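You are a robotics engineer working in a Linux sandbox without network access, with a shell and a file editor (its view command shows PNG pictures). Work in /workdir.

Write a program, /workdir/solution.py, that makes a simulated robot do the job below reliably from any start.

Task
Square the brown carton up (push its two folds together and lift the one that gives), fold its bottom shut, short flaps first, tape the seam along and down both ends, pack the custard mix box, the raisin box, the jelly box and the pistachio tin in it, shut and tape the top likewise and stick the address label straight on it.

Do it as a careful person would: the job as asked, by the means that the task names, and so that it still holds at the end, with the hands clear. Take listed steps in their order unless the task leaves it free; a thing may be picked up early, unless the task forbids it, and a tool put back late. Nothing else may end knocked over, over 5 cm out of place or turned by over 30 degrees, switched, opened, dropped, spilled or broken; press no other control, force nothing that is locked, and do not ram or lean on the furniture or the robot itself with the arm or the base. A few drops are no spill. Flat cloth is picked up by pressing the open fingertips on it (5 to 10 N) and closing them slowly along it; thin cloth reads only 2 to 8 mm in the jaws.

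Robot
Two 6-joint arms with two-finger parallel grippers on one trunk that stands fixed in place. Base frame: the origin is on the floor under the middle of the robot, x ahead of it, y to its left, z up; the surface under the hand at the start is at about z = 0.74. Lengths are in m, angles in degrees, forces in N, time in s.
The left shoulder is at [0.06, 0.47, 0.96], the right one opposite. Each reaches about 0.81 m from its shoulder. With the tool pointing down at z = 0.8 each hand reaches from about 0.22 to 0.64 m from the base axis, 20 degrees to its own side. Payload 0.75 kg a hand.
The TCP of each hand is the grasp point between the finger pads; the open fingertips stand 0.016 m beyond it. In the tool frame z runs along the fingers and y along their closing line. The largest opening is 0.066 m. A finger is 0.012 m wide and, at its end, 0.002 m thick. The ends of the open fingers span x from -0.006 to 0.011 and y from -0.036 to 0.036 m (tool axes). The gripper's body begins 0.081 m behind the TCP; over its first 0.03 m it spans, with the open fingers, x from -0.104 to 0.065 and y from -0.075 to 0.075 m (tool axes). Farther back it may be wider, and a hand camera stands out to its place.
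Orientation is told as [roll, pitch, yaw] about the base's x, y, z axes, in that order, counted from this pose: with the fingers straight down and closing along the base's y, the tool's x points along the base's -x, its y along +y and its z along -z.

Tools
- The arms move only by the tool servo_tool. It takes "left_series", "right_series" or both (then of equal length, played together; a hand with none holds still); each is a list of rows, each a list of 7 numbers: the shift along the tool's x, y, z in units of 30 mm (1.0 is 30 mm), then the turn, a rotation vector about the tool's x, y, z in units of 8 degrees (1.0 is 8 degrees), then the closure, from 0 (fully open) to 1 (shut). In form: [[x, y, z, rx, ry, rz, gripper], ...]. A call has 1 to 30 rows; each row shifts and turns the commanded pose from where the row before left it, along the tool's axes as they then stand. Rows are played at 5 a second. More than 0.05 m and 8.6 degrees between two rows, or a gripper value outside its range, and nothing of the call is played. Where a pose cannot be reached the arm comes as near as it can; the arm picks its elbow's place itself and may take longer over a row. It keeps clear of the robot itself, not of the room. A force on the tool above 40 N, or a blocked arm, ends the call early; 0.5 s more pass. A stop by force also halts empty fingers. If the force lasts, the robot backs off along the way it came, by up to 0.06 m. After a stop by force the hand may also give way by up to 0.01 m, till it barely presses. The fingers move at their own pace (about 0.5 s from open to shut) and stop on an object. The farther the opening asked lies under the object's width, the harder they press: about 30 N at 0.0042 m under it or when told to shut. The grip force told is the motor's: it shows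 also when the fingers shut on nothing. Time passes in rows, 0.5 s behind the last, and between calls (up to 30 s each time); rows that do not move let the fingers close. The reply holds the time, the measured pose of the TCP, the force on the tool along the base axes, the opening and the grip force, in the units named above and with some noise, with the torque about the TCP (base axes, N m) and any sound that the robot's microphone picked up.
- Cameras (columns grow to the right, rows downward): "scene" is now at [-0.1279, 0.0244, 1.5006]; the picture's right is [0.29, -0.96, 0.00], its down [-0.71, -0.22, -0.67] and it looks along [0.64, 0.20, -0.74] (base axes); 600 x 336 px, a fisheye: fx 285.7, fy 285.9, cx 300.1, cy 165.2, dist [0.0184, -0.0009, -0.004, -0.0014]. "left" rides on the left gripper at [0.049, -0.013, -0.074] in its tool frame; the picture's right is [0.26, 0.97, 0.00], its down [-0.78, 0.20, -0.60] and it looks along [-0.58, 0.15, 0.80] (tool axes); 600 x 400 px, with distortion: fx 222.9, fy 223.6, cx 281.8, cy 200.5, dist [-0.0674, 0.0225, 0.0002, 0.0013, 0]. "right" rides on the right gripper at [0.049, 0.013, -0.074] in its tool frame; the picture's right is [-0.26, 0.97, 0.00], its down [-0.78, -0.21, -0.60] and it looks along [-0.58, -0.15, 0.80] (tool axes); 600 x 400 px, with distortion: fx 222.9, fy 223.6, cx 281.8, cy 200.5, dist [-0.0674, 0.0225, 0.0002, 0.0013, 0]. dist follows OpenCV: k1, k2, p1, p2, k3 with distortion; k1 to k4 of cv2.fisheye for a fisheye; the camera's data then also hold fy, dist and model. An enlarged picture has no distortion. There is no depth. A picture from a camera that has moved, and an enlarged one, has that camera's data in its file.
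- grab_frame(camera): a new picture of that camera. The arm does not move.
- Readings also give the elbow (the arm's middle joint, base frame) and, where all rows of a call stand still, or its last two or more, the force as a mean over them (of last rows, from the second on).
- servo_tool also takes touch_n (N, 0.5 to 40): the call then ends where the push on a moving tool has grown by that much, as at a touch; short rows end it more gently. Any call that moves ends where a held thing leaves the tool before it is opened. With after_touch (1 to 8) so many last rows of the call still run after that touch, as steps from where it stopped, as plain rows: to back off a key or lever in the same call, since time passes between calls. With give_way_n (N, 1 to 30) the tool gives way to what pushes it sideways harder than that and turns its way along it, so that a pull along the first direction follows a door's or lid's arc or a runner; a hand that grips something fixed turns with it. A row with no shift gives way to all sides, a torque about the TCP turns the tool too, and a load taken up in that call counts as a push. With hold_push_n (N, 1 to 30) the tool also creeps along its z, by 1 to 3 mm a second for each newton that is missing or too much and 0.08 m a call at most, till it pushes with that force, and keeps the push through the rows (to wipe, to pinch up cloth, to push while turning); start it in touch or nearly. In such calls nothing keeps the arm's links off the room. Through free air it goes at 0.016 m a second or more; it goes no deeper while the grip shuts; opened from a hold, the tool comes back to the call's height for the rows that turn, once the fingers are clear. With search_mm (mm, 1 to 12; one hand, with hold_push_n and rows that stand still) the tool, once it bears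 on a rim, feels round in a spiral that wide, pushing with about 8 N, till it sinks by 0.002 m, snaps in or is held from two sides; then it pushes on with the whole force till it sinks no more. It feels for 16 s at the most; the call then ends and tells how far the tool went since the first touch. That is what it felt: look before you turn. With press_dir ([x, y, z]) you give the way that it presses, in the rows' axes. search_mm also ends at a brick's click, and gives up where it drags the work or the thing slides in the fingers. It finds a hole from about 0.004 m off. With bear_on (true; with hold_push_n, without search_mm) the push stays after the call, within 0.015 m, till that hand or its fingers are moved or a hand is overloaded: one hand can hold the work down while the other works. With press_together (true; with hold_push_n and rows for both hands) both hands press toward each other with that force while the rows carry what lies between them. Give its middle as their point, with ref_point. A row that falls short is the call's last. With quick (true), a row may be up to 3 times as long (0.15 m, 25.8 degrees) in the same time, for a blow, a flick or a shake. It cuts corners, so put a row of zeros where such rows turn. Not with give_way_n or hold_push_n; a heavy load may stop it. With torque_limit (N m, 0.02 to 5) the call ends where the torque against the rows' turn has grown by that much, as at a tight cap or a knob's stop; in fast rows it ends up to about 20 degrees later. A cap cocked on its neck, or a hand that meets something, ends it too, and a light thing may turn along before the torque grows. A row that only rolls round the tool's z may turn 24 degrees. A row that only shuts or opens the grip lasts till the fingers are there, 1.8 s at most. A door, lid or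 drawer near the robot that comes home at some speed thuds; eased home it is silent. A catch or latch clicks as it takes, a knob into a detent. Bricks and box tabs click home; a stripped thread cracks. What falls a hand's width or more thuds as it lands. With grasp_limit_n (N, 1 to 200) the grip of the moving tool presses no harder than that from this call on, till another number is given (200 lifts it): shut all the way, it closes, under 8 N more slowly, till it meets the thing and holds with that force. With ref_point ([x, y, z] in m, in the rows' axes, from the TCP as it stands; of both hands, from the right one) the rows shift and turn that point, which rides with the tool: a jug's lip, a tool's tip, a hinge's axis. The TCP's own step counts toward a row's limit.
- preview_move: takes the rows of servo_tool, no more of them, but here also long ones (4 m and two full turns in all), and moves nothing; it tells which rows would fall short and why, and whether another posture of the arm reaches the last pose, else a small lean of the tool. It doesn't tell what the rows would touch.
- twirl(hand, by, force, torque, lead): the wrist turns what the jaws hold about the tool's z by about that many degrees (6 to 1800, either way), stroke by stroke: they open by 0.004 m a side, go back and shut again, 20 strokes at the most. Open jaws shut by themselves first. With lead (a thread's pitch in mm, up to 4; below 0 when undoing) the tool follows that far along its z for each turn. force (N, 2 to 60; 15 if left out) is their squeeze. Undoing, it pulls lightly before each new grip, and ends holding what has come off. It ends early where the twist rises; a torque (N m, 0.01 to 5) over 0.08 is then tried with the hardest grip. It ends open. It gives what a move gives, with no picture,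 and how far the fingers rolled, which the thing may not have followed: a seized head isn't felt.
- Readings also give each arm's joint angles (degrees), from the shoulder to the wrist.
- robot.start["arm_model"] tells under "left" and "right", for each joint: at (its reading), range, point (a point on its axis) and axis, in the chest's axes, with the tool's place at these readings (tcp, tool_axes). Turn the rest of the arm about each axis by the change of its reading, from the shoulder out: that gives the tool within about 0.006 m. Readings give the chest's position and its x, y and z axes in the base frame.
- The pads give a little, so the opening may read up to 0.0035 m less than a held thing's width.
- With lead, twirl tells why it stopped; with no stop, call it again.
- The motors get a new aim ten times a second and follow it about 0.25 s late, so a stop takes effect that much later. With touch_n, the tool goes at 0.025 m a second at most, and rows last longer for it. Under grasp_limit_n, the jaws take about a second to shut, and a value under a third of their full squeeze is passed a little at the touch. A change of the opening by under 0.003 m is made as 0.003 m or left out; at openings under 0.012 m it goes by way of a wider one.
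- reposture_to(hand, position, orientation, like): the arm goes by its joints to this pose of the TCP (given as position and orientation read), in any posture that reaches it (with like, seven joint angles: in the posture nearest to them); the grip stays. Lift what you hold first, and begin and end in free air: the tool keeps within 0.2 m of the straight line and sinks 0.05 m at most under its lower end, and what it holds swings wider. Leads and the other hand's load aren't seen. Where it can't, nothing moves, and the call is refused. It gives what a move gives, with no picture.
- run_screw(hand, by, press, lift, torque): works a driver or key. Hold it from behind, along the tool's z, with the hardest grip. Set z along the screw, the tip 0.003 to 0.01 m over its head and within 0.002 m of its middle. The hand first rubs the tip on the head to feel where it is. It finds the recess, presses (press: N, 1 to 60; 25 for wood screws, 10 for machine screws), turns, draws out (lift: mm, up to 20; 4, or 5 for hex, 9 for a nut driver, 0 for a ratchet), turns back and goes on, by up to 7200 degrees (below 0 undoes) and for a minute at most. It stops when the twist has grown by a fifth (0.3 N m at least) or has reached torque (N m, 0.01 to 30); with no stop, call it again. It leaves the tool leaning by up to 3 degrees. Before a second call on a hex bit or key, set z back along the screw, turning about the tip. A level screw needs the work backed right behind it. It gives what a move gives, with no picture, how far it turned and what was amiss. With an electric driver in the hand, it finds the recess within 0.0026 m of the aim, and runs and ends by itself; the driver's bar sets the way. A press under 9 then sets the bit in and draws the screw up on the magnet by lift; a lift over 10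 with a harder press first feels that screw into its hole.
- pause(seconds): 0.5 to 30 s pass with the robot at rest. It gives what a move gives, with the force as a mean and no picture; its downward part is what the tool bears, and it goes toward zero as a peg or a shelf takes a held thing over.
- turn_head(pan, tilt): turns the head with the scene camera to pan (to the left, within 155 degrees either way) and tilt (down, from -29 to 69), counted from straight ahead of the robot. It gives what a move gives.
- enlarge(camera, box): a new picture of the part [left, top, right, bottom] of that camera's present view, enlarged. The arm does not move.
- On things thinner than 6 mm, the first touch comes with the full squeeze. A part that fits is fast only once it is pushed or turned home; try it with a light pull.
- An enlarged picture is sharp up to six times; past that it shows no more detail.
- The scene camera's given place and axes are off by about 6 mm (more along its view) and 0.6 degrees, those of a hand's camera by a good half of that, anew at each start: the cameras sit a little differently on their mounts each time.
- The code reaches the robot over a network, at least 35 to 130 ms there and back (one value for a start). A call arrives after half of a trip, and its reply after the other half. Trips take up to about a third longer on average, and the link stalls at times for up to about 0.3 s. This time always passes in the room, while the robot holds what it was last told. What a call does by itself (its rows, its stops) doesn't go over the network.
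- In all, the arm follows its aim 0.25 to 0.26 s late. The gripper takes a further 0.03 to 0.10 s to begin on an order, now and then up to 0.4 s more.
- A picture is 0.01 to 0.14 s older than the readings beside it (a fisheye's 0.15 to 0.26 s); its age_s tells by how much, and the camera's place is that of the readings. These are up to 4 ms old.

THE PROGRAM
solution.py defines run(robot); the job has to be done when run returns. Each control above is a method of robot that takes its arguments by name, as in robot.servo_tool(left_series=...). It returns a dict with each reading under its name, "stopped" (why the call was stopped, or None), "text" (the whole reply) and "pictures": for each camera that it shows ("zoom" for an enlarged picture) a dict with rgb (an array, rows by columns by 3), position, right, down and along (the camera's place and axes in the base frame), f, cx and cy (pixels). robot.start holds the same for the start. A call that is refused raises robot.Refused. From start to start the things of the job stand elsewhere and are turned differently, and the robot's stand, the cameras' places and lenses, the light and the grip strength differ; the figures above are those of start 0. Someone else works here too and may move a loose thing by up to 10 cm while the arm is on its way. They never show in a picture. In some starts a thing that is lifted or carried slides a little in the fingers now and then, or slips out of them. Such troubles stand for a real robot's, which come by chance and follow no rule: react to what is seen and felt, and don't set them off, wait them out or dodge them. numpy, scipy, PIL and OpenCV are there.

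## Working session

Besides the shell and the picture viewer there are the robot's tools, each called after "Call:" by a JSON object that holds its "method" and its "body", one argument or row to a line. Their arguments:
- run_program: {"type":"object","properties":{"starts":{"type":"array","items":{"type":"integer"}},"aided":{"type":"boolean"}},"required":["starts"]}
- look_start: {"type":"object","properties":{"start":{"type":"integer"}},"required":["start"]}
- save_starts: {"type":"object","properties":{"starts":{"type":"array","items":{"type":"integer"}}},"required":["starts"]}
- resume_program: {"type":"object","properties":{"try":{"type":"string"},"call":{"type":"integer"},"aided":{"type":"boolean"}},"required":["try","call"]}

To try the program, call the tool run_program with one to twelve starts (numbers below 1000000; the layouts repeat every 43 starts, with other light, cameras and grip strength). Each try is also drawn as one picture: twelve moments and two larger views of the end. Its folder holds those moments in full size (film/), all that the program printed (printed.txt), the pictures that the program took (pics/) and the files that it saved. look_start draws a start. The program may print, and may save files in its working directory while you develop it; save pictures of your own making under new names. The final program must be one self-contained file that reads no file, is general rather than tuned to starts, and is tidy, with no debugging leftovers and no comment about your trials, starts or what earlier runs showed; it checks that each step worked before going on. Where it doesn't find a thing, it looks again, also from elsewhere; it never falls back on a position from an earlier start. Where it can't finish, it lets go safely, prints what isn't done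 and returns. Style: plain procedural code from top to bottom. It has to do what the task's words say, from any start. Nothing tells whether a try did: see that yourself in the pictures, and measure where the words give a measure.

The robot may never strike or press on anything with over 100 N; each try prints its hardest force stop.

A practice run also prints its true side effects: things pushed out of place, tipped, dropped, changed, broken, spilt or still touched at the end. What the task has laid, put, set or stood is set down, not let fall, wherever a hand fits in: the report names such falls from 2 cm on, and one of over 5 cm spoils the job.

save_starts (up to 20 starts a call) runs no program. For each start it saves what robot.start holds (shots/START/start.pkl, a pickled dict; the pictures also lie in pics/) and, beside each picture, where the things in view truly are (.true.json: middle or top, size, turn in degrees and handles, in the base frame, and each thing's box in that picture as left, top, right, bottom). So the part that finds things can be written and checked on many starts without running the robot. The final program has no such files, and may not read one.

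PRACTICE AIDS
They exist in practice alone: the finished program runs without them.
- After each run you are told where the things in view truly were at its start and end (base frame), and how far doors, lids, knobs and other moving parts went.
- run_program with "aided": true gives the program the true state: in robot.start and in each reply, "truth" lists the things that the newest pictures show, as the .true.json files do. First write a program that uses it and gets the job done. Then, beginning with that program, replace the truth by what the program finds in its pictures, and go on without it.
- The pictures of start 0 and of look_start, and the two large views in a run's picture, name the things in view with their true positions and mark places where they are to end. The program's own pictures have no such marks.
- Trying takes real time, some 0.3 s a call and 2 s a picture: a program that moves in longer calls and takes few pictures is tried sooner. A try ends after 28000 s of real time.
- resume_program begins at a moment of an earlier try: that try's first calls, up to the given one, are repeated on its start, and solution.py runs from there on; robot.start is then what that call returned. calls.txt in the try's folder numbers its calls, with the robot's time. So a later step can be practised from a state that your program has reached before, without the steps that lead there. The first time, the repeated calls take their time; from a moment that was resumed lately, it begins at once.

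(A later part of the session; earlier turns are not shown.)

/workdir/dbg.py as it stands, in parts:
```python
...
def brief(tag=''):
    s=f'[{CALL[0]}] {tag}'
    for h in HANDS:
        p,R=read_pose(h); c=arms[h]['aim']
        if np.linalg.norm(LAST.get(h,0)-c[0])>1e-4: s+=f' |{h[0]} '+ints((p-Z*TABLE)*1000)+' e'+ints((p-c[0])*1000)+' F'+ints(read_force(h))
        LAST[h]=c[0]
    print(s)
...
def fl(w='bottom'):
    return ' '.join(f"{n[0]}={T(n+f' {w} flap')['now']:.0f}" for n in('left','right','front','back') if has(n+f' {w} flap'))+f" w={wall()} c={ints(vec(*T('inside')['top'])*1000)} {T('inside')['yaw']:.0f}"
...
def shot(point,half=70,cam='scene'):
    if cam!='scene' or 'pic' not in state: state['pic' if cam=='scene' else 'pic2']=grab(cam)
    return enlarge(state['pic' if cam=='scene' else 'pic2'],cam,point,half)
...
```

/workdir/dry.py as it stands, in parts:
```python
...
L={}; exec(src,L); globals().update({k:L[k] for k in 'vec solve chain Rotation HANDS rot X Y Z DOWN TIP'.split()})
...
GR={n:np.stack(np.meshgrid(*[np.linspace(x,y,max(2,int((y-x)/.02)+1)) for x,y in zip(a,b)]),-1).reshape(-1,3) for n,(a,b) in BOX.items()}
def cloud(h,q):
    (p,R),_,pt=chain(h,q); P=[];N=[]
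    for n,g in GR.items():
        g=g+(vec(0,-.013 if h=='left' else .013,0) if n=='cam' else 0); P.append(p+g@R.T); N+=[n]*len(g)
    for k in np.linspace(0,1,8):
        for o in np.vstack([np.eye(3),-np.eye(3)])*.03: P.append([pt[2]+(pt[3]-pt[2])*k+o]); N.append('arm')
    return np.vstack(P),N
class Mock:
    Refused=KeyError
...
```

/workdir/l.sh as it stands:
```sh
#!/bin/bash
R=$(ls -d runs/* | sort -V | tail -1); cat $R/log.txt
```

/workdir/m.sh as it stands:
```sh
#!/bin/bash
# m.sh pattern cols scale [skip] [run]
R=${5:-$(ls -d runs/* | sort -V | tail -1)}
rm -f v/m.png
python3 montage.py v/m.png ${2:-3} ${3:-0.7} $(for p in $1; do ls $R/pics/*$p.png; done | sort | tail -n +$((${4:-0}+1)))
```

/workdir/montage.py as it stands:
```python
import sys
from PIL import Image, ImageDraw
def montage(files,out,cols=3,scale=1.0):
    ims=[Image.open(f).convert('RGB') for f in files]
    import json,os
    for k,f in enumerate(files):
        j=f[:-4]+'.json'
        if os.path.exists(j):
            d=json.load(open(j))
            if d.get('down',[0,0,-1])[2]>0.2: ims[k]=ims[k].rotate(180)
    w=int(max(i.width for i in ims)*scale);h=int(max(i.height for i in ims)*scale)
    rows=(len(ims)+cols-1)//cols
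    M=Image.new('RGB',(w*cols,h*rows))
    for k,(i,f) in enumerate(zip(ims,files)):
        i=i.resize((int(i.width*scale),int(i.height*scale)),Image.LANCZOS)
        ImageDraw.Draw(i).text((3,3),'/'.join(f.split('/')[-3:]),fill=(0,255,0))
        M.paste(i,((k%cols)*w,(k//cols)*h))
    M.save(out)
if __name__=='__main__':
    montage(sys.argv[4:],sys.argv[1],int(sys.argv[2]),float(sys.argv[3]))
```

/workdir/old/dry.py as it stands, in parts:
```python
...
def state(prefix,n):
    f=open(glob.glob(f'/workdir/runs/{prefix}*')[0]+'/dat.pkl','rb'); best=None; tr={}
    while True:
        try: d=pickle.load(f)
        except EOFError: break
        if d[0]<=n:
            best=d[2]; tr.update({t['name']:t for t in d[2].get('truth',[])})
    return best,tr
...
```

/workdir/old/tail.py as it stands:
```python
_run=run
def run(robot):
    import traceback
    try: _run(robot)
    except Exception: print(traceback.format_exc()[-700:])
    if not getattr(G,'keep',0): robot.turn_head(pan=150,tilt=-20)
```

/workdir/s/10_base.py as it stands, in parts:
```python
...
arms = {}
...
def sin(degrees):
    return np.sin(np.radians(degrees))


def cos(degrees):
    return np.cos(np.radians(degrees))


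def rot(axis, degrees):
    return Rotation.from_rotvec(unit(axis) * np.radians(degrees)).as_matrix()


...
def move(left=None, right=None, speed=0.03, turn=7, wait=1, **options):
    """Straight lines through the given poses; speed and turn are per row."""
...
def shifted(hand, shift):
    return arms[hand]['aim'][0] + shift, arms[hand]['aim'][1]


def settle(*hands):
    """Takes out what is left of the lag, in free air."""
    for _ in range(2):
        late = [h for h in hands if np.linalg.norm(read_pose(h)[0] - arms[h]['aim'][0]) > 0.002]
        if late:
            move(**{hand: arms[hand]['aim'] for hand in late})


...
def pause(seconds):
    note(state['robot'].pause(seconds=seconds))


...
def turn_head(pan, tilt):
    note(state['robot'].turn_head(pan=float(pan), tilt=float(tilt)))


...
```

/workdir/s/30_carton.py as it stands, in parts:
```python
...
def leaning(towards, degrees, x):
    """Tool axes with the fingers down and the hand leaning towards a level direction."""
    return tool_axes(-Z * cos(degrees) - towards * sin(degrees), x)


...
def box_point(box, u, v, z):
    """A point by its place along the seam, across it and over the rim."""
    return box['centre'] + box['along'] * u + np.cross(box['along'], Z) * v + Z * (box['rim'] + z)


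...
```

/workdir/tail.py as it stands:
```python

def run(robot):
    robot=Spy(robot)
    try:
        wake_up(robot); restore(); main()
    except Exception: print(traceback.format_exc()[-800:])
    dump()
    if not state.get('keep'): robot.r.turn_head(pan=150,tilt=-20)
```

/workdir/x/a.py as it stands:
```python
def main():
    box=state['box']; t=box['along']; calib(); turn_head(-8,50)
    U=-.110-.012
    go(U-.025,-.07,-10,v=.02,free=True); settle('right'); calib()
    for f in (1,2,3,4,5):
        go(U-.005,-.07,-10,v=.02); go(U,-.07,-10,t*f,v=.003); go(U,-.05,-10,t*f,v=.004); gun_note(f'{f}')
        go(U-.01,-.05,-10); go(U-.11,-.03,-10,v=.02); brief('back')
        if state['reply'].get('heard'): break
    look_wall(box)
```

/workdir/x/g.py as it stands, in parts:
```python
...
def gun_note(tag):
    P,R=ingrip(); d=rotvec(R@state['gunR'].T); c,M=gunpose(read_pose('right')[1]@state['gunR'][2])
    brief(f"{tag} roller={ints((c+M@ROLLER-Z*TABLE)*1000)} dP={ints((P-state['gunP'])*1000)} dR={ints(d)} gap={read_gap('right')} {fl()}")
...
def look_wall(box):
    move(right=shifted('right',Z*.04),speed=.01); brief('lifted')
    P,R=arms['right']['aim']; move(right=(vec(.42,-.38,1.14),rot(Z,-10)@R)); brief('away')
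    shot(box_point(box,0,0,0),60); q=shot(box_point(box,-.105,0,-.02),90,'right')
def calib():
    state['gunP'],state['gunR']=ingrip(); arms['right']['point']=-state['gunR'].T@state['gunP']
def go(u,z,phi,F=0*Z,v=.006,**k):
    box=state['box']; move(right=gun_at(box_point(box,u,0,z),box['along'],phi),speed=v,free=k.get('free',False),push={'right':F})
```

```bash
cd /workdir && sed -i 's/go(U-.11,-.03,-10,v=.02)/go(U-.02,.06,-10,v=.02)/; s/go(U-.005,-.07,-10,v=.02); go(U,-.07/go(U-.02,-.07,-10,v=.02,free=True); go(U-.005,-.07,-10); go(U,-.07/' x/a.py && sed -i "s/    move(right=shifted('right',Z\*.04),speed=.01); brief('lifted')/    move(right=shifted('right',Z*.02),speed=.01); brief('lifted')/" x/g.py && ./b.py g,a 39 14; python3 dry.py | tail -3
```

```text
resume 039_start19 97
4 {'r': '20 -30 140 10 35 -164'}  JUMP 16
dry ok
```

Call:
{"method": "resume_program", "body": {
  "try": "039_start19",
  "call": 97,
  "aided": true
}}

```text
start 19: the program ran to its end; ended at 230 s after 41 calls; force stops 0; side effects: kit carton back bottom is still touched; kit carton front bottom is still touched; kit gun is still touched; picture: runs/044_start19/film.png
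truly, at the start (base frame, m): brown carton middle [0.397, -0.025, 0.742], turned -90.0 degrees; custard mix box middle [0.288, 0.195, 0.771], turned -87.0 degrees; brown carton inside top [0.35, -0.025, 0.818], turned -90.0 degrees; raisin box middle [0.398, 0.19, 0.765], turned -87.0 degrees; jelly box middle [0.398, 0.31, 0.764], turned -3.0 degrees; pistachio tin middle [0.288, 0.32, 0.771], turned -90.0 degrees; address label middle [0.572, 0.2, 0.815], turned -90.0 degrees; brown carton left bottom flap middle [0.31, 0.005, 0.748], turned to 0.0 degrees (shut 90.0, open 0.0); brown carton front bottom flap middle [0.306, -0.025, 0.742], turned to 0.0 degrees (shut 90.0, open 0.0); brown carton left wall middle [0.397, 0.005, 0.748], turned to 2.0 degrees (shut 90.0, open 0.0); brown carton back bottom flap middle [0.306, -0.175, 0.751], turned to 0.0 degrees (shut 90.0, open 0.0); brown carton back wall middle [0.397, -0.175, 0.751], turned to 178.0 degrees (shut 90.0, open 0.0); brown carton left top flap middle [0.485, 0.005, 0.748], turned to 0.0 degrees (shut 90.0, open 0.0); brown carton front top flap middle [0.489, -0.025, 0.742], turned to 0.0 degrees (shut 90.0, open 0.0); brown carton back top flap middle [0.489, -0.175, 0.751], turned to 0.0 degrees (shut 90.0, open 0.0); goods board middle [0.348, 0.25, 0.745], turned -90.0 degrees
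truly, at the end (base frame, m): brown carton middle [0.274, -0.135, 0.869], turned -93.0 degrees; brown carton inside top [0.351, -0.139, 0.916], turned -93.0 degrees; raisin box middle [0.398, 0.19, 0.765], turned -87.0 degrees; brown carton left bottom flap middle [0.354, -0.072, 0.918], turned to 90.0 degrees (shut 90.0, open 0.0); brown carton left wall middle [0.357, -0.033, 0.869], turned to 89.3 degrees (shut 90.0, open 0.0); red tape gun middle [0.401, -0.385, 1.1], turned 76.0 degrees; brown carton front bottom flap middle [0.312, -0.137, 0.922], turned to 90.3 degrees (shut 90.0, open 0.0); brown carton back bottom flap middle [0.389, -0.143, 0.922], turned to 90.3 degrees (shut 90.0, open 0.0); brown carton back wall middle [0.427, -0.145, 0.869], turned to 90.7 degrees (shut 90.0, open 0.0); brown carton right bottom flap middle [0.347, -0.209, 0.918], turned to 90.0 degrees (shut 90.0, open 0.0); brown carton right wall middle [0.345, -0.247, 0.869], turned to 89.3 degrees (shut 90.0, open 0.0); brown carton right top flap middle [0.345, -0.247, 0.782], turned to -0.0 degrees (shut 90.0, open 0.0); goods board middle [0.348, 0.25, 0.745], turned -90.0 degrees; label feeder middle [0.598, 0.2, 0.777], turned -90.0 degrees; carton leaflet middle [0.748, -0.16, 0.873], turned -90.0 degrees
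truly, parts that move: brown carton left bottom flap turns from 90 (shut) to 0 (open) degrees: 0 at the start, 0 to 90 on the way, 90 at the end; brown carton front bottom flap turns from 90 (shut) to 0 (open) degrees: 0 at the start, 0 to 90.3 on the way, 90.3 at the end; brown carton left wall turns from 90 (shut) to 0 (open) degrees: 2 at the start, 2 to 89.3 on the way, 89.3 at the end; brown carton back bottom flap turns from 90 (shut) to 0 (open) degrees: 0 at the start, 0 to 90.3 on the way, 90.3 at the end; brown carton back wall turns from 90 (shut) to 0 (open) degrees: 178 at the start, 90.7 to 178 on the way, 90.7 at the end; brown carton left top flap turns from 90 (shut) to 0 (open) degrees: 0 at the start, 0 to 0 on the way, 0 at the end; brown carton front top flap turns from 90 (shut) to 0 (open) degrees: 0 at the start, 0 to 2.2 on the way, 1.6 at the end; brown carton back top flap turns from 90 (shut) to 0 (open) degrees: 0 at the start, 0 to 0 on the way, 0 at the end
```

```bash
cd /workdir && ./l.sh | sed 's/l=90 r=90 f=90 b=90//' && ./m.sh _zoom 2 0.6 2
```

```text
[8] 1 roller=343,-260,132 dP=-2,-1,0 dR=-3,0,0 gap=0.0218  w=89.3 c=350,-139,916 -93 |l 353,-70,184 e-2,0,0 F0,0,20 |r 358,-327,303 e-2,1,2 F1,0,-7
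[10] back |r 357,-348,409 e-2,-1,-2 F-1,-1,-6
[14] 2 roller=341,-261,131 dP=-1,0,0 dR=1,0,0 gap=0.0218  w=89.3 c=350,-139,916 -93 |r 359,-328,301 e-1,0,0 F1,-1,-7
[16] back |r 359,-350,407 e0,-3,-3 F-1,-1,-7
[20] 3 roller=344,-261,131 dP=-1,-2,0 dR=-3,0,-1 gap=0.0218  w=89.3 c=350,-139,916 -93 |r 358,-328,301 e-2,0,1 F1,-2,-8
[22] back |r 358,-349,407 e-1,-1,-4 F-2,-1,-7
[26] 4 roller=343,-260,131 dP=-1,-1,0 dR=-2,0,-1 gap=0.0219  w=89.3 c=351,-139,916 -93 |r 358,-327,301 e-2,1,0 F1,-3,-8
[28] back |r 357,-349,408 e-1,-1,-3 F-2,-1,-8
[32] 5 roller=344,-261,130 dP=-2,-1,0 dR=-2,0,-2 gap=0.022  w=89.3 c=351,-139,916 -93 |r 358,-326,302 e-1,2,1 F0,-3,-7
[34] back |r 357,-351,407 e-2,-3,-4 F-2,-1,-8
[35] lifted |r 357,-351,428 e-1,-3,-3 F-2,-2,-8
[36] away |r 421,-380,398 e1,0,-2 F-4,-1,-6
```

View /workdir/v/m.png

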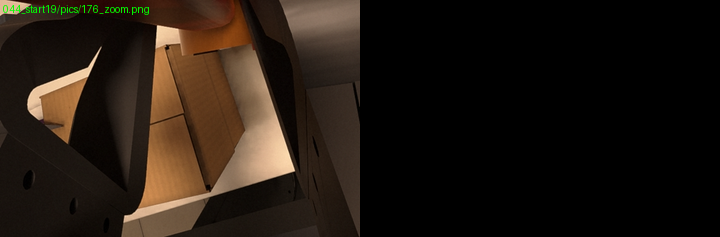

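```bash
cd /workdir && sed -i 's/,-.07,-10/,-.035,-10/g; s/,-.05,-10/,-.025,-10/g; s/go(U-.02,.06,/go(U-.02,.08,/' x/a.py && ./b.py g,a 39 14; python3 dry.py | tail -3
```

```text
resume 039_start19 97
2 {'r': '37 -37 136 -39 38 -119'}  JUMP 15
4 {'r': '17 -31 127 9 49 -164'}  JUMP 15
dry ok
```

Call:
{"method": "resume_program", "body": {
  "try": "039_start19",
  "call": 97,
  "aided": true
}}

```text
start 19: the program ran to its end; ended at 225 s after 39 calls; force stops 0; side effects: kit carton back bottom is still touched; kit carton front bottom is still touched; kit gun is still touched; picture: runs/045_start19/film.png
truly, at the start (base frame, m): brown carton middle [0.397, -0.025, 0.742], turned -90.0 degrees; custard mix box middle [0.288, 0.195, 0.771], turned -87.0 degrees; brown carton inside top [0.35, -0.025, 0.818], turned -90.0 degrees; raisin box middle [0.398, 0.19, 0.765], turned -87.0 degrees; jelly box middle [0.398, 0.31, 0.764], turned -3.0 degrees; pistachio tin middle [0.288, 0.32, 0.771], turned -90.0 degrees; address label middle [0.572, 0.2, 0.815], turned -90.0 degrees; brown carton left bottom flap middle [0.31, 0.005, 0.748], turned to 0.0 degrees (shut 90.0, open 0.0); brown carton front bottom flap middle [0.306, -0.025, 0.742], turned to 0.0 degrees (shut 90.0, open 0.0); brown carton left wall middle [0.397, 0.005, 0.748], turned to 2.0 degrees (shut 90.0, open 0.0); brown carton back bottom flap middle [0.306, -0.175, 0.751], turned to 0.0 degrees (shut 90.0, open 0.0); brown carton back wall middle [0.397, -0.175, 0.751], turned to 178.0 degrees (shut 90.0, open 0.0); brown carton left top flap middle [0.485, 0.005, 0.748], turned to 0.0 degrees (shut 90.0, open 0.0); brown carton front top flap middle [0.489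, -0.025, 0.742], turned to 0.0 degrees (shut 90.0, open 0.0); brown carton back top flap middle [0.489, -0.175, 0.751], turned to 0.0 degrees (shut 90.0, open 0.0); goods board middle [0.348, 0.25, 0.745], turned -90.0 degrees
truly, at the end (base frame, m): brown carton middle [0.274, -0.135, 0.869], turned -93.0 degrees; brown carton inside top [0.351, -0.139, 0.916], turned -93.0 degrees; raisin box middle [0.398, 0.19, 0.765], turned -87.0 degrees; brown carton left bottom flap middle [0.354, -0.072, 0.918], turned to 90.0 degrees (shut 90.0, open 0.0); brown carton left wall middle [0.357, -0.034, 0.869], turned to 89.3 degrees (shut 90.0, open 0.0); red tape gun middle [0.401, -0.387, 1.101], turned 68.0 degrees; brown carton front bottom flap middle [0.312, -0.137, 0.922], turned to 90.3 degrees (shut 90.0, open 0.0); brown carton back bottom flap middle [0.389, -0.143, 0.922], turned to 90.3 degrees (shut 90.0, open 0.0); brown carton back wall middle [0.428, -0.145, 0.869], turned to 90.7 degrees (shut 90.0, open 0.0); brown carton right bottom flap middle [0.347, -0.209, 0.918], turned to 90.0 degrees (shut 90.0, open 0.0); brown carton front top flap middle [0.275, -0.135, 0.778], turned to 1.4 degrees (shut 90.0, open 0.0); brown carton right wall middle [0.345, -0.247, 0.869], turned to 89.3 degrees (shut 90.0, open 0.0); brown carton right top flap middle [0.345, -0.247, 0.782], turned to -0.0 degrees (shut 90.0, open 0.0); goods board middle [0.348, 0.25, 0.745], turned -90.0 degrees; label feeder middle [0.598, 0.2, 0.777], turned -90.0 degrees; carton leaflet middle [0.748, -0.16, 0.873], turned -90.0 degrees
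truly, parts that move: brown carton left bottom flap turns from 90 (shut) to 0 (open) degrees: 0 at the start, 0 to 90 on the way, 90 at the end; brown carton front bottom flap turns from 90 (shut) to 0 (open) degrees: 0 at the start, 0 to 90.3 on the way, 90.3 at the end; brown carton left wall turns from 90 (shut) to 0 (open) degrees: 2 at the start, 2 to 89.3 on the way, 89.3 at the end; brown carton back bottom flap turns from 90 (shut) to 0 (open) degrees: 0 at the start, 0 to 90.3 on the way, 90.3 at the end; brown carton back wall turns from 90 (shut) to 0 (open) degrees: 178 at the start, 90.7 to 178 on the way, 90.7 at the end; brown carton left top flap turns from 90 (shut) to 0 (open) degrees: 0 at the start, 0 to 0 on the way, 0 at the end; brown carton front top flap turns from 90 (shut) to 0 (open) degrees: 0 at the start, 0 to 2.2 on the way, 1.4 at the end; brown carton back top flap turns from 90 (shut) to 0 (open) degrees: 0 at the start, 0 to 0 on the way, 0 at the end
```

```bash
cd /workdir && ./l.sh | sed 's/l=90 r=90 f=90 b=90//' && ./m.sh _zoom 1 0.8 2
```

```text
[6] 1 roller=341,-263,155 dP=-2,0,-1 dR=-1,0,-1 gap=0.0218  w=89.3 c=350,-139,916 -93 |l 353,-70,184 e-2,0,0 F0,1,20 |r 357,-327,326 e-1,0,1 F1,-1,-6
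[8] back |r 358,-348,428 e0,-1,-2 F-2,-1,-7
[12] 2 roller=343,-262,155 dP=-2,0,-1 dR=-1,0,-1 gap=0.0218  w=89.3 c=350,-139,916 -93 |r 358,-326,327 e-1,1,1 F1,-2,-7
[14] back |r 357,-349,427 e-1,-2,-3 F-2,-2,-6
[18] 3 roller=341,-261,156 dP=-1,0,-1 dR=1,0,-1 gap=0.0218  w=89.3 c=350,-139,916 -93 |r 357,-328,326 e-2,-1,1 F2,-2,-8
[20] back |r 354,-351,428 e-3,-4,-2 F-2,-1,-7
[24] 4 roller=338,-259,156 dP=-1,1,-1 dR=2,0,-1 gap=0.0219  w=89.3 c=351,-139,916 -93 |r 357,-324,327 e-2,3,2 F0,-2,-7
[26] back |r 357,-350,428 e-1,-2,-3 F-1,-2,-7
   R 29 {'heard': 'rip'}
[30] 5 roller=340,-260,156 dP=-2,1,-1 dR=1,0,-2 gap=0.0221  w=89.3 c=351,-139,916 -93 |r 356,-326,328 e-3,1,3 F0,-3,-7
   R 32 {'heard': 'snap'}
[32] back |r 356,-349,429 e-2,-2,-2 F-2,-2,-8
[33] lifted |r 354,-349,447 e-4,-2,-4 F-2,-1,-6
[34] away |r 420,-381,401 e0,-1,1 F0,0,-2
```

View /workdir/v/m.png

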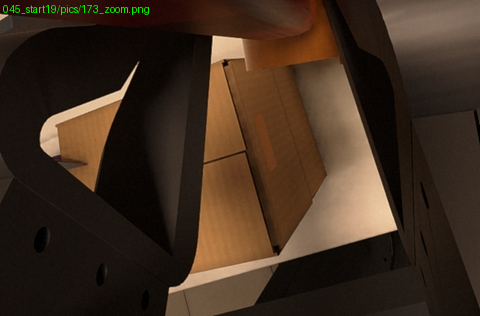

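```bash
cd /workdir && cat > x/a.py <<'E'
def main():
    box=state['box']; t=box['along']; calib(); turn_head(-8,50)
    go(-.14,.04,0,v=.02,free=True); go(-.095,.03,0,v=.02,free=True); settle('right'); calib()
    go(-.095,.015,0,-Z*8); gun_note('land')
    go(-.075,.015,0,-Z*8+t*2); gun_note('8')
    go(-.075,.015,0,-Z*2); go(-.05,.015,0,-Z*2+t*1); gun_note('2')
    go(-.05,.017,0); go(-.025,.017,0); gun_note('+2')
    go(-.025,.023,0); go(0,.023,0); gun_note('+8')
    go(0,.03,0); go(0.025,.03,0); gun_note('+15')
    move(right=shifted('right',Z*.07),speed=.01); brief('lifted')
    move(right=shifted('right',-Y*.2+X*.04),speed=.02); shot(box_point(box,0,0,0),60)
    move(left=shifted('left',Z*.01),speed=.003,free=False); move(left=shifted('left',Z*.06+Y*.04)); brief(fl()); pause(5);shot(box_point(box,0,0,0),60); brief(fl())
E
./b.py g,a 39 14; python3 dry.py | tail -3
```

```text
resume 039_start19 97
  File "<string>", line 171, in commands
RuntimeError: the right hand cannot reach [ 0.387 -0.073  1.175]
```

Call:
{"method": "resume_program", "body": {
  "try": "039_start19",
  "call": 97,
  "aided": true
}}

```text
start 19: the program ran to its end; ended at 207 s after 22 calls; force stops 0; side effects: kit gun is still touched; picture: runs/046_start19/film.png
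truly, at the start (base frame, m): brown carton middle [0.397, -0.025, 0.742], turned -90.0 degrees; custard mix box middle [0.288, 0.195, 0.771], turned -87.0 degrees; brown carton inside top [0.35, -0.025, 0.818], turned -90.0 degrees; raisin box middle [0.398, 0.19, 0.765], turned -87.0 degrees; jelly box middle [0.398, 0.31, 0.764], turned -3.0 degrees; pistachio tin middle [0.288, 0.32, 0.771], turned -90.0 degrees; address label middle [0.572, 0.2, 0.815], turned -90.0 degrees; brown carton left bottom flap middle [0.31, 0.005, 0.748], turned to 0.0 degrees (shut 90.0, open 0.0); brown carton front bottom flap middle [0.306, -0.025, 0.742], turned to 0.0 degrees (shut 90.0, open 0.0); brown carton left wall middle [0.397, 0.005, 0.748], turned to 2.0 degrees (shut 90.0, open 0.0); brown carton back bottom flap middle [0.306, -0.175, 0.751], turned to 0.0 degrees (shut 90.0, open 0.0); brown carton back wall middle [0.397, -0.175, 0.751], turned to 178.0 degrees (shut 90.0, open 0.0); brown carton left top flap middle [0.485, 0.005, 0.748], turned to 0.0 degrees (shut 90.0, open 0.0); brown carton front top flap middle [0.489, -0.025, 0.742], turned to 0.0 degrees (shut 90.0, open 0.0); brown carton back top flap middle [0.489, -0.175, 0.751], turned to 0.0 degrees (shut 90.0, open 0.0); goods board middle [0.348, 0.25, 0.745], turned -90.0 degrees
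truly, at the end (base frame, m): brown carton middle [0.275, -0.135, 0.869], turned -93.0 degrees; brown carton inside top [0.352, -0.14, 0.916], turned -93.0 degrees; address label middle [0.572, 0.2, 0.815], turned -90.0 degrees; red tape gun middle [0.388, -0.367, 1.165], turned 110.0 degrees; brown carton left bottom flap middle [0.356, -0.072, 0.918], turned to 89.7 degrees (shut 90.0, open 0.0); brown carton left wall middle [0.358, -0.034, 0.869], turned to 89.3 degrees (shut 90.0, open 0.0); brown carton front bottom flap middle [0.314, -0.137, 0.922], turned to 90.0 degrees (shut 90.0, open 0.0); brown carton back bottom flap middle [0.391, -0.143, 0.922], turned to 90.0 degrees (shut 90.0, open 0.0); brown carton back wall middle [0.429, -0.145, 0.869], turned to 90.7 degrees (shut 90.0, open 0.0); brown carton right bottom flap middle [0.349, -0.209, 0.918], turned to 89.7 degrees (shut 90.0, open 0.0); brown carton left top flap middle [0.358, -0.034, 0.782], turned to 0.0 degrees (shut 90.0, open 0.0); brown carton front top flap middle [0.276, -0.135, 0.778], turned to 0.5 degrees (shut 90.0, open 0.0); brown carton right wall middle [0.346, -0.247, 0.869], turned to 89.3 degrees (shut 90.0, open 0.0); brown carton right top flap middle [0.346, -0.247, 0.782], turned to -0.0 degrees (shut 90.0, open 0.0); goods board middle [0.348, 0.25, 0.745], turned -90.0 degrees; label feeder middle [0.598, 0.2, 0.777], turned -90.0 degrees
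truly, parts that move: brown carton left bottom flap turns from 90 (shut) to 0 (open) degrees: 0 at the start, 0 to 90 on the way, 89.7 at the end; brown carton front bottom flap turns from 90 (shut) to 0 (open) degrees: 0 at the start, 0 to 90.3 on the way, 90 at the end; brown carton left wall turns from 90 (shut) to 0 (open) degrees: 2 at the start, 2 to 89.3 on the way, 89.3 at the end; brown carton back bottom flap turns from 90 (shut) to 0 (open) degrees: 0 at the start, 0 to 90.3 on the way, 90 at the end; brown carton back wall turns from 90 (shut) to 0 (open) degrees: 178 at the start, 90.7 to 178 on the way, 90.7 at the end; brown carton left top flap turns from 90 (shut) to 0 (open) degrees: 0 at the start, 0 to 0 on the way, 0 at the end; brown carton front top flap turns from 90 (shut) to 0 (open) degrees: 0 at the start, 0 to 2.2 on the way, 0.5 at the end; brown carton back top flap turns from 90 (shut) to 0 (open) degrees: 0 at the start, 0 to 0 on the way, 0 at the end
```

```bash
cd /workdir && ./l.sh | sed 's/l=90 r=90 f=90 b=90//' && ./m.sh _zoom 2 0.7 1
```

```text
   R 4 {'heard': 'rip'}
[4] land roller=343,-234,195 dP=-1,-1,0 dR=-2,1,1 gap=0.0218  w=89.3 c=352,-140,916 -93 |l 353,-70,184 e-2,0,0 F0,0,21 |r 363,-273,376 e0,-1,0 F0,0,10
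   R 5 {'heard': 'rip'}
[5] 8 roller=345,-208,196 dP=0,-1,0 dR=-2,1,1 gap=0.0218  w=89.3 c=352,-140,916 -93 |r 364,-251,375 e0,2,-1 F-1,-3,3
[7] 2 roller=346,-183,196 dP=-1,-2,0 dR=-3,1,1 gap=0.0218  w=89.3 c=352,-139,916 -93 |r 365,-225,376 e-1,2,-1 F-1,-3,-4
[9] +2 roller=350,-165,197 dP=-2,-3,1 dR=-6,1,0 gap=0.0218  w=89.3 c=352,-139,916 -93 |r 367,-202,378 e1,0,0 F-1,-3,-5
[11] +8 roller=347,-138,202 dP=-2,-2,0 dR=-2,1,0 gap=0.0218  w=89.3 c=352,-139,916 -93 |r 367,-176,383 e-1,1,-1 F-2,-4,-6
   R 13 {'heard': 'snap'}
[13] +15 roller=351,-114,209 dP=-2,-3,0 dR=-6,1,1 gap=0.0218  w=89.3 c=352,-139,916 -93 |r 369,-151,390 e-1,1,-1 F-1,-4,-6
[14] lifted |r 369,-153,460 e0,0,-1 F-1,-4,-8
[19]  w=89.3 c=352,-140,916 -93 |l 353,-31,250 e-2,-1,-4 F4,-4,-2 |r 409,-354,462 e0,-2,1 F3,3,-2
[21]  w=89.3 c=352,-140,916 -93
```

View /workdir/v/m.png

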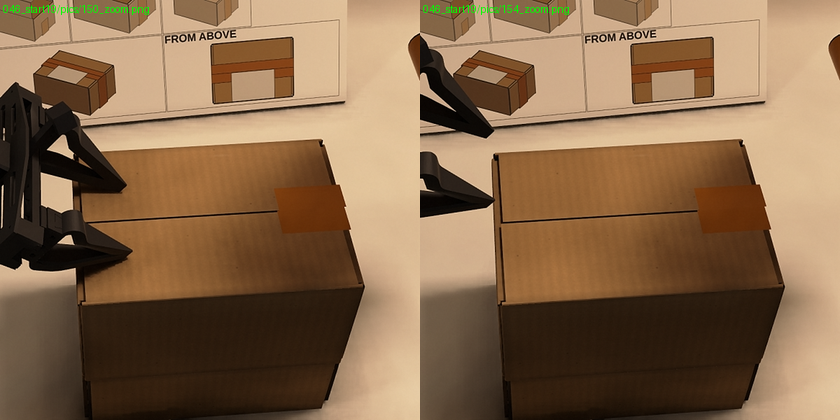

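```bash
cd /workdir && python3 - <<'E'
s=open('dry.py').read()
s=s.replace("    return np.vstack(P),N\n","""    if h=='right' and 'gunP' in L['state'] and L['arms'][h]['grip']>.9:
        g=(GUN-L['state']['gunP'])@L['state']['gunR']; P.append(p+g@R.T); N+=['gun']*len(g)
    return np.vstack(P),N
""")
s=s.replace("def cloud(h,q):","""A=np.radians(np.arange(0,360,20)); GUN=np.array([(x,y,z) for z in(-.029,0,.029) for x,y in [(-.105+.055*np.cos(a),.058+.055*np.sin(a)) for a in A]+[(.012*np.cos(a),.012*np.sin(a)) for a in A[::3]]+[(-x,.033+d) for x in np.arange(.16,.3,.02) for d in(-.012,.012)]+[(-x,-.012+x*.19) for x in np.arange(.02,.16,.02)]])
GR['tip']=np.array([(0,0,-z) for z in(0,.02,.04)])
def cloud(h,q):""")
open('dry.py','w').write(s)
E
cat > x/a.py <<'E'
def main():
    box=state['box']; t=box['along']; calib(); ahead=np.cross(t,Z)
    w=rot(Z,15)@t
    def hold(z,out=0): return box_point(box,.04,-.06,z)+w*out,leaning(w,72,-w)
    move(left=shifted('left',Z*.012),speed=.004,free=False); arms['left']['grip']=1.
    move(left=[hold(.03,.04),hold(.015)],speed=.015); move(left=hold(.003),speed=.005,free=False,push={'left':-Z*20}); brief(fl())
    for u in (.04,.08,.105): go(u,.015,10,-Z*8+t*2); gun_note(f'{u}')
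    go(.112,.014,10,-Z*3); go(.124,.006,10); go(.124,-.008,10); gun_note('edge')
    for z,f in ((-.008,3),(-.008,5),(-.008,6.5),(-.025,6.5),(-.045,6.5)): go(.121,z,10,-t*f,v=.004); gun_note(f'{z} {f}')
    shot(box_point(box,.105,0,-.02),100,'left')
E
./b.py g,a 42 16; V=1 python3 dry.py | tail -20
```

```text
resume 042_start19 113
1 {'l': '50 30 81 54 39 103'} 
2 {'l': '62 26 105 147 27 25'}  JUMP 23
3 {'l': '62 30 107 147 25 23'} 
4 {'r': '71 15 73 -52 87 -108'} 
5 {'r': '72 24 60 -53 90 -111'}  GAP((0.013), 'fing', 'gun')
6 {'r': '73 30 49 -53 93 -113'}  GAP((0.004), 'fing', 'gun')
7 {'r': '73 32 46 -54 95 -116'}  GAP((0.005), 'fing', 'gun')
8 {'r': '73 34 41 -54 95 -117'}  GAP((0.01), 'fing', 'gun')
9 {'r': '73 34 46 -54 93 -114'}  GAP((0.008), 'fing', 'gun')
10 {'r': '72 33 48 -55 94 -116'}  GAP((0.012), 'fing', 'gun')
11 {'r': '72 33 48 -55 94 -118'}  GAP((0.013), 'fing', 'gun')
12 {'r': '72 33 48 -55 94 -119'}  GAP((0.018), 'fing', 'gun')
13 {'r': '72 32 52 -55 92 -116'}  GAP((0.019), 'fing', 'gun')
14 {'r': '72 32 56 -55 90 -113'}  GAP((0.018), 'fing', 'gun')
dry ok
```

```bash
cd /workdir && sed -i 's/w=rot(Z,15)@t/w=rot(Z,25)@t/; s/box,.04,-.06,z/box,.04,-.063,z/' x/a.py && ./b.py g,a 42 16; python3 dry.py | tail -20
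```

```text
resume 042_start19 113
Traceback (most recent call last):
  File "/workdir/dry.py", line 61, in <module>
    L['wake_up'](L['Spy'](Mock())); L['restore'](); L['main'](); print('dry ok')
                                                    ~~~~~~~~~^^
  File "<string>", line 572, in main
  File "<string>", line 225, in move
  File "<string>", line 184, in play
  File "<string>", line 171, in commands
RuntimeError: the left hand cannot reach [ 0.274 -0.06   0.951]
```

```bash
cd /workdir && sed -i 's/w=rot(Z,25)@t/w=rot(Z,15)@t/; s/box,.04,-.063,z/box,.05,-.068,z/' x/a.py && ./b.py g,a 42 16; python3 dry.py | tail -20
```

```text
resume 042_start19 113
2 {'l': '62 24 108 149 28 23'}  JUMP 19
5 {'r': '72 24 60 -53 90 -111'}  GAP((0.022), 'fing', 'gun')
6 {'r': '73 30 49 -53 93 -113'}  GAP((0.007), 'fing', 'gun')
7 {'r': '73 32 46 -54 95 -116'}  GAP((0.011), 'fing', 'gun')
8 {'r': '73 34 41 -54 95 -117'}  GAP((0.015), 'fing', 'gun')
9 {'r': '73 34 46 -54 93 -114'}  GAP((0.016), 'fing', 'gun')
10 {'r': '72 33 48 -55 94 -116'}  GAP((0.018), 'fing', 'gun')
11 {'r': '72 33 48 -55 94 -118'}  GAP((0.023), 'fing', 'gun')
dry ok
```

Call:
{"method": "resume_program", "body": {
  "try": "042_start19",
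  "call": 113,
  "aided": true
}}

```text
start 19: the program ran to its end; ended at 223 s after 17 calls; force stops 0; side effects: kit carton front bottom is still touched; kit gun is still touched; picture: runs/047_start19/film.png
truly, at the start (base frame, m): brown carton middle [0.397, -0.025, 0.742], turned -90.0 degrees; custard mix box middle [0.288, 0.195, 0.771], turned -87.0 degrees; brown carton inside top [0.35, -0.025, 0.818], turned -90.0 degrees; raisin box middle [0.398, 0.19, 0.765], turned -87.0 degrees; jelly box middle [0.398, 0.31, 0.764], turned -3.0 degrees; pistachio tin middle [0.288, 0.32, 0.771], turned -90.0 degrees; address label middle [0.572, 0.2, 0.815], turned -90.0 degrees; brown carton left bottom flap middle [0.31, 0.005, 0.748], turned to 0.0 degrees (shut 90.0, open 0.0); brown carton front bottom flap middle [0.306, -0.025, 0.742], turned to 0.0 degrees (shut 90.0, open 0.0); brown carton left wall middle [0.397, 0.005, 0.748], turned to 2.0 degrees (shut 90.0, open 0.0); brown carton back bottom flap middle [0.306, -0.175, 0.751], turned to 0.0 degrees (shut 90.0, open 0.0); brown carton back wall middle [0.397, -0.175, 0.751], turned to 178.0 degrees (shut 90.0, open 0.0); brown carton left top flap middle [0.485, 0.005, 0.748], turned to 0.0 degrees (shut 90.0, open 0.0); brown carton front top flap middle [0.489, -0.025, 0.742], turned to 0.0 degrees (shut 90.0, open 0.0); brown carton back top flap middle [0.489, -0.175, 0.751], turned to 0.0 degrees (shut 90.0, open 0.0); goods board middle [0.348, 0.25, 0.745], turned -90.0 degrees
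truly, at the end (base frame, m): brown carton middle [0.274, -0.135, 0.869], turned -93.0 degrees; custard mix box middle [0.288, 0.195, 0.771], turned -87.0 degrees; brown carton inside top [0.351, -0.139, 0.916], turned -93.0 degrees; address label middle [0.572, 0.2, 0.815], turned -90.0 degrees; brown carton left bottom flap middle [0.355, -0.072, 0.918], turned to 90.0 degrees (shut 90.0, open 0.0); red tape gun middle [0.355, -0.05, 1.057], turned -113.0 degrees; brown carton front bottom flap middle [0.312, -0.137, 0.922], turned to 90.3 degrees (shut 90.0, open 0.0); brown carton left wall middle [0.357, -0.034, 0.869], turned to 89.3 degrees (shut 90.0, open 0.0); brown carton back bottom flap middle [0.39, -0.143, 0.922], turned to 90.3 degrees (shut 90.0, open 0.0); brown carton left top flap middle [0.357, -0.034, 0.781], turned to 0.0 degrees (shut 90.0, open 0.0); goods board middle [0.348, 0.25, 0.745], turned -90.0 degrees; label feeder middle [0.598, 0.2, 0.777], turned -90.0 degrees
truly, parts that move: brown carton left bottom flap turns from 90 (shut) to 0 (open) degrees: 0 at the start, 0 to 90 on the way, 90 at the end; brown carton front bottom flap turns from 90 (shut) to 0 (open) degrees: 0 at the start, 0 to 90.3 on the way, 90.3 at the end; brown carton left wall turns from 90 (shut) to 0 (open) degrees: 2 at the start, 2 to 89.3 on the way, 89.3 at the end; brown carton back bottom flap turns from 90 (shut) to 0 (open) degrees: 0 at the start, 0 to 90.3 on the way, 90.3 at the end; brown carton back wall turns from 90 (shut) to 0 (open) degrees: 178 at the start, 90.7 to 178 on the way, 90.7 at the end; brown carton left top flap turns from 90 (shut) to 0 (open) degrees: 0 at the start, 0 to 0 on the way, 0 at the end; brown carton front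 top flap turns from 90 (shut) to 0 (open) degrees: 0 at the start, 0 to 2.2 on the way, 1.2 at the end; brown carton back top flap turns from 90 (shut) to 0 (open) degrees: 0 at the start, 0 to 0 on the way, 0 at the end
```

```bash
cd /workdir && ./l.sh | sed 's/l=90 r=90 f=90 b=90//' && ./m.sh _zoom 2 0.8 1
```

```text
[3]  w=89.3 c=351,-139,916 -93 |l 287,-84,185 e2,2,1 F0,-2,30 |r 366,-172,376 e-2,3,0 F-1,-3,4
   R 4 {'heard': 'rip, rip'}
[4] 0.04 roller=351,-96,195 dP=-1,-2,1 dR=-4,1,0 gap=0.0218  w=89.3 c=351,-139,916 -93 |r 370,-102,381 e-2,3,0 F-2,-6,7
   R 5 {'heard': 'rip'}
[5] 0.08 roller=353,-55,195 dP=-1,-1,1 dR=-2,1,0 gap=0.0218  w=89.3 c=351,-139,916 -93 |r 371,-63,381 e-3,3,0 F-2,-6,7
   R 6 {'heard': 'rip'}
[6] 0.105 roller=340,-19,178 dP=-1,-1,2 dR=-2,1,0 gap=0.0219  w=89.3 c=351,-139,916 -93 |r 364,-30,363 e-12,11,-18 F-1,-4,-6
   R 9 {'heard': 'snap'}
[9] edge roller=355,-17,169 dP=0,-2,3 dR=-4,1,0 gap=0.0218  w=89.3 c=351,-139,916 -93 |r 373,-20,354 e-4,2,-4 F1,8,1
[10] -0.008 3 roller=354,-17,169 dP=0,0,2 dR=-2,1,1 gap=0.0219  w=89.3 c=351,-139,916 -93 |r 372,-23,354 e-4,2,-4 F2,9,-1
[11] -0.008 5 roller=354,-19,169 dP=-1,-1,2 dR=-3,1,2 gap=0.0221  w=89.3 c=351,-139,916 -93
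[12] -0.008 6.5 roller=351,-20,169 dP=-2,0,2 dR=-2,1,3 gap=0.0225  w=89.3 c=351,-139,916 -93
[13] -0.025 6.5 roller=355,-19,170 dP=-1,-1,2 dR=-5,3,5 gap=0.0228  w=89.3 c=351,-139,916 -93 |r 375,-30,355 e-2,-5,14 F0,10,9
[14] -0.045 6.5 roller=353,-18,170 dP=-1,-1,2 dR=-6,6,5 gap=0.0229  w=89.3 c=351,-139,916 -93 |r 377,-33,355 e0,-8,34 F-1,7,19Traceback (most recent call last):
  File "/workdir/montage.py", line 20, in <module>
    montage(sys.argv[4:],sys.argv[1],int(sys.argv[2]),float(sys.argv[3]))
    ~~~~~~~^^^^^^^^^^^^^^^^^^^^^^^^^^^^^^^^^^^^^^^^^^^^^^^^^^^^^^^^^^^^^^
  File "/workdir/montage.py", line 11, in montage
    w=int(max(i.width for i in ims)*scale);h=int(max(i.height for i in ims)*scale)
          ~~~^^^^^^^^^^^^^^^^^^^^^^
ValueError: max() iterable argument is empty
```

View /workdir/v/m.png

```text
The path /workdir/v/m.png does not exist. Please provide a valid path.
```

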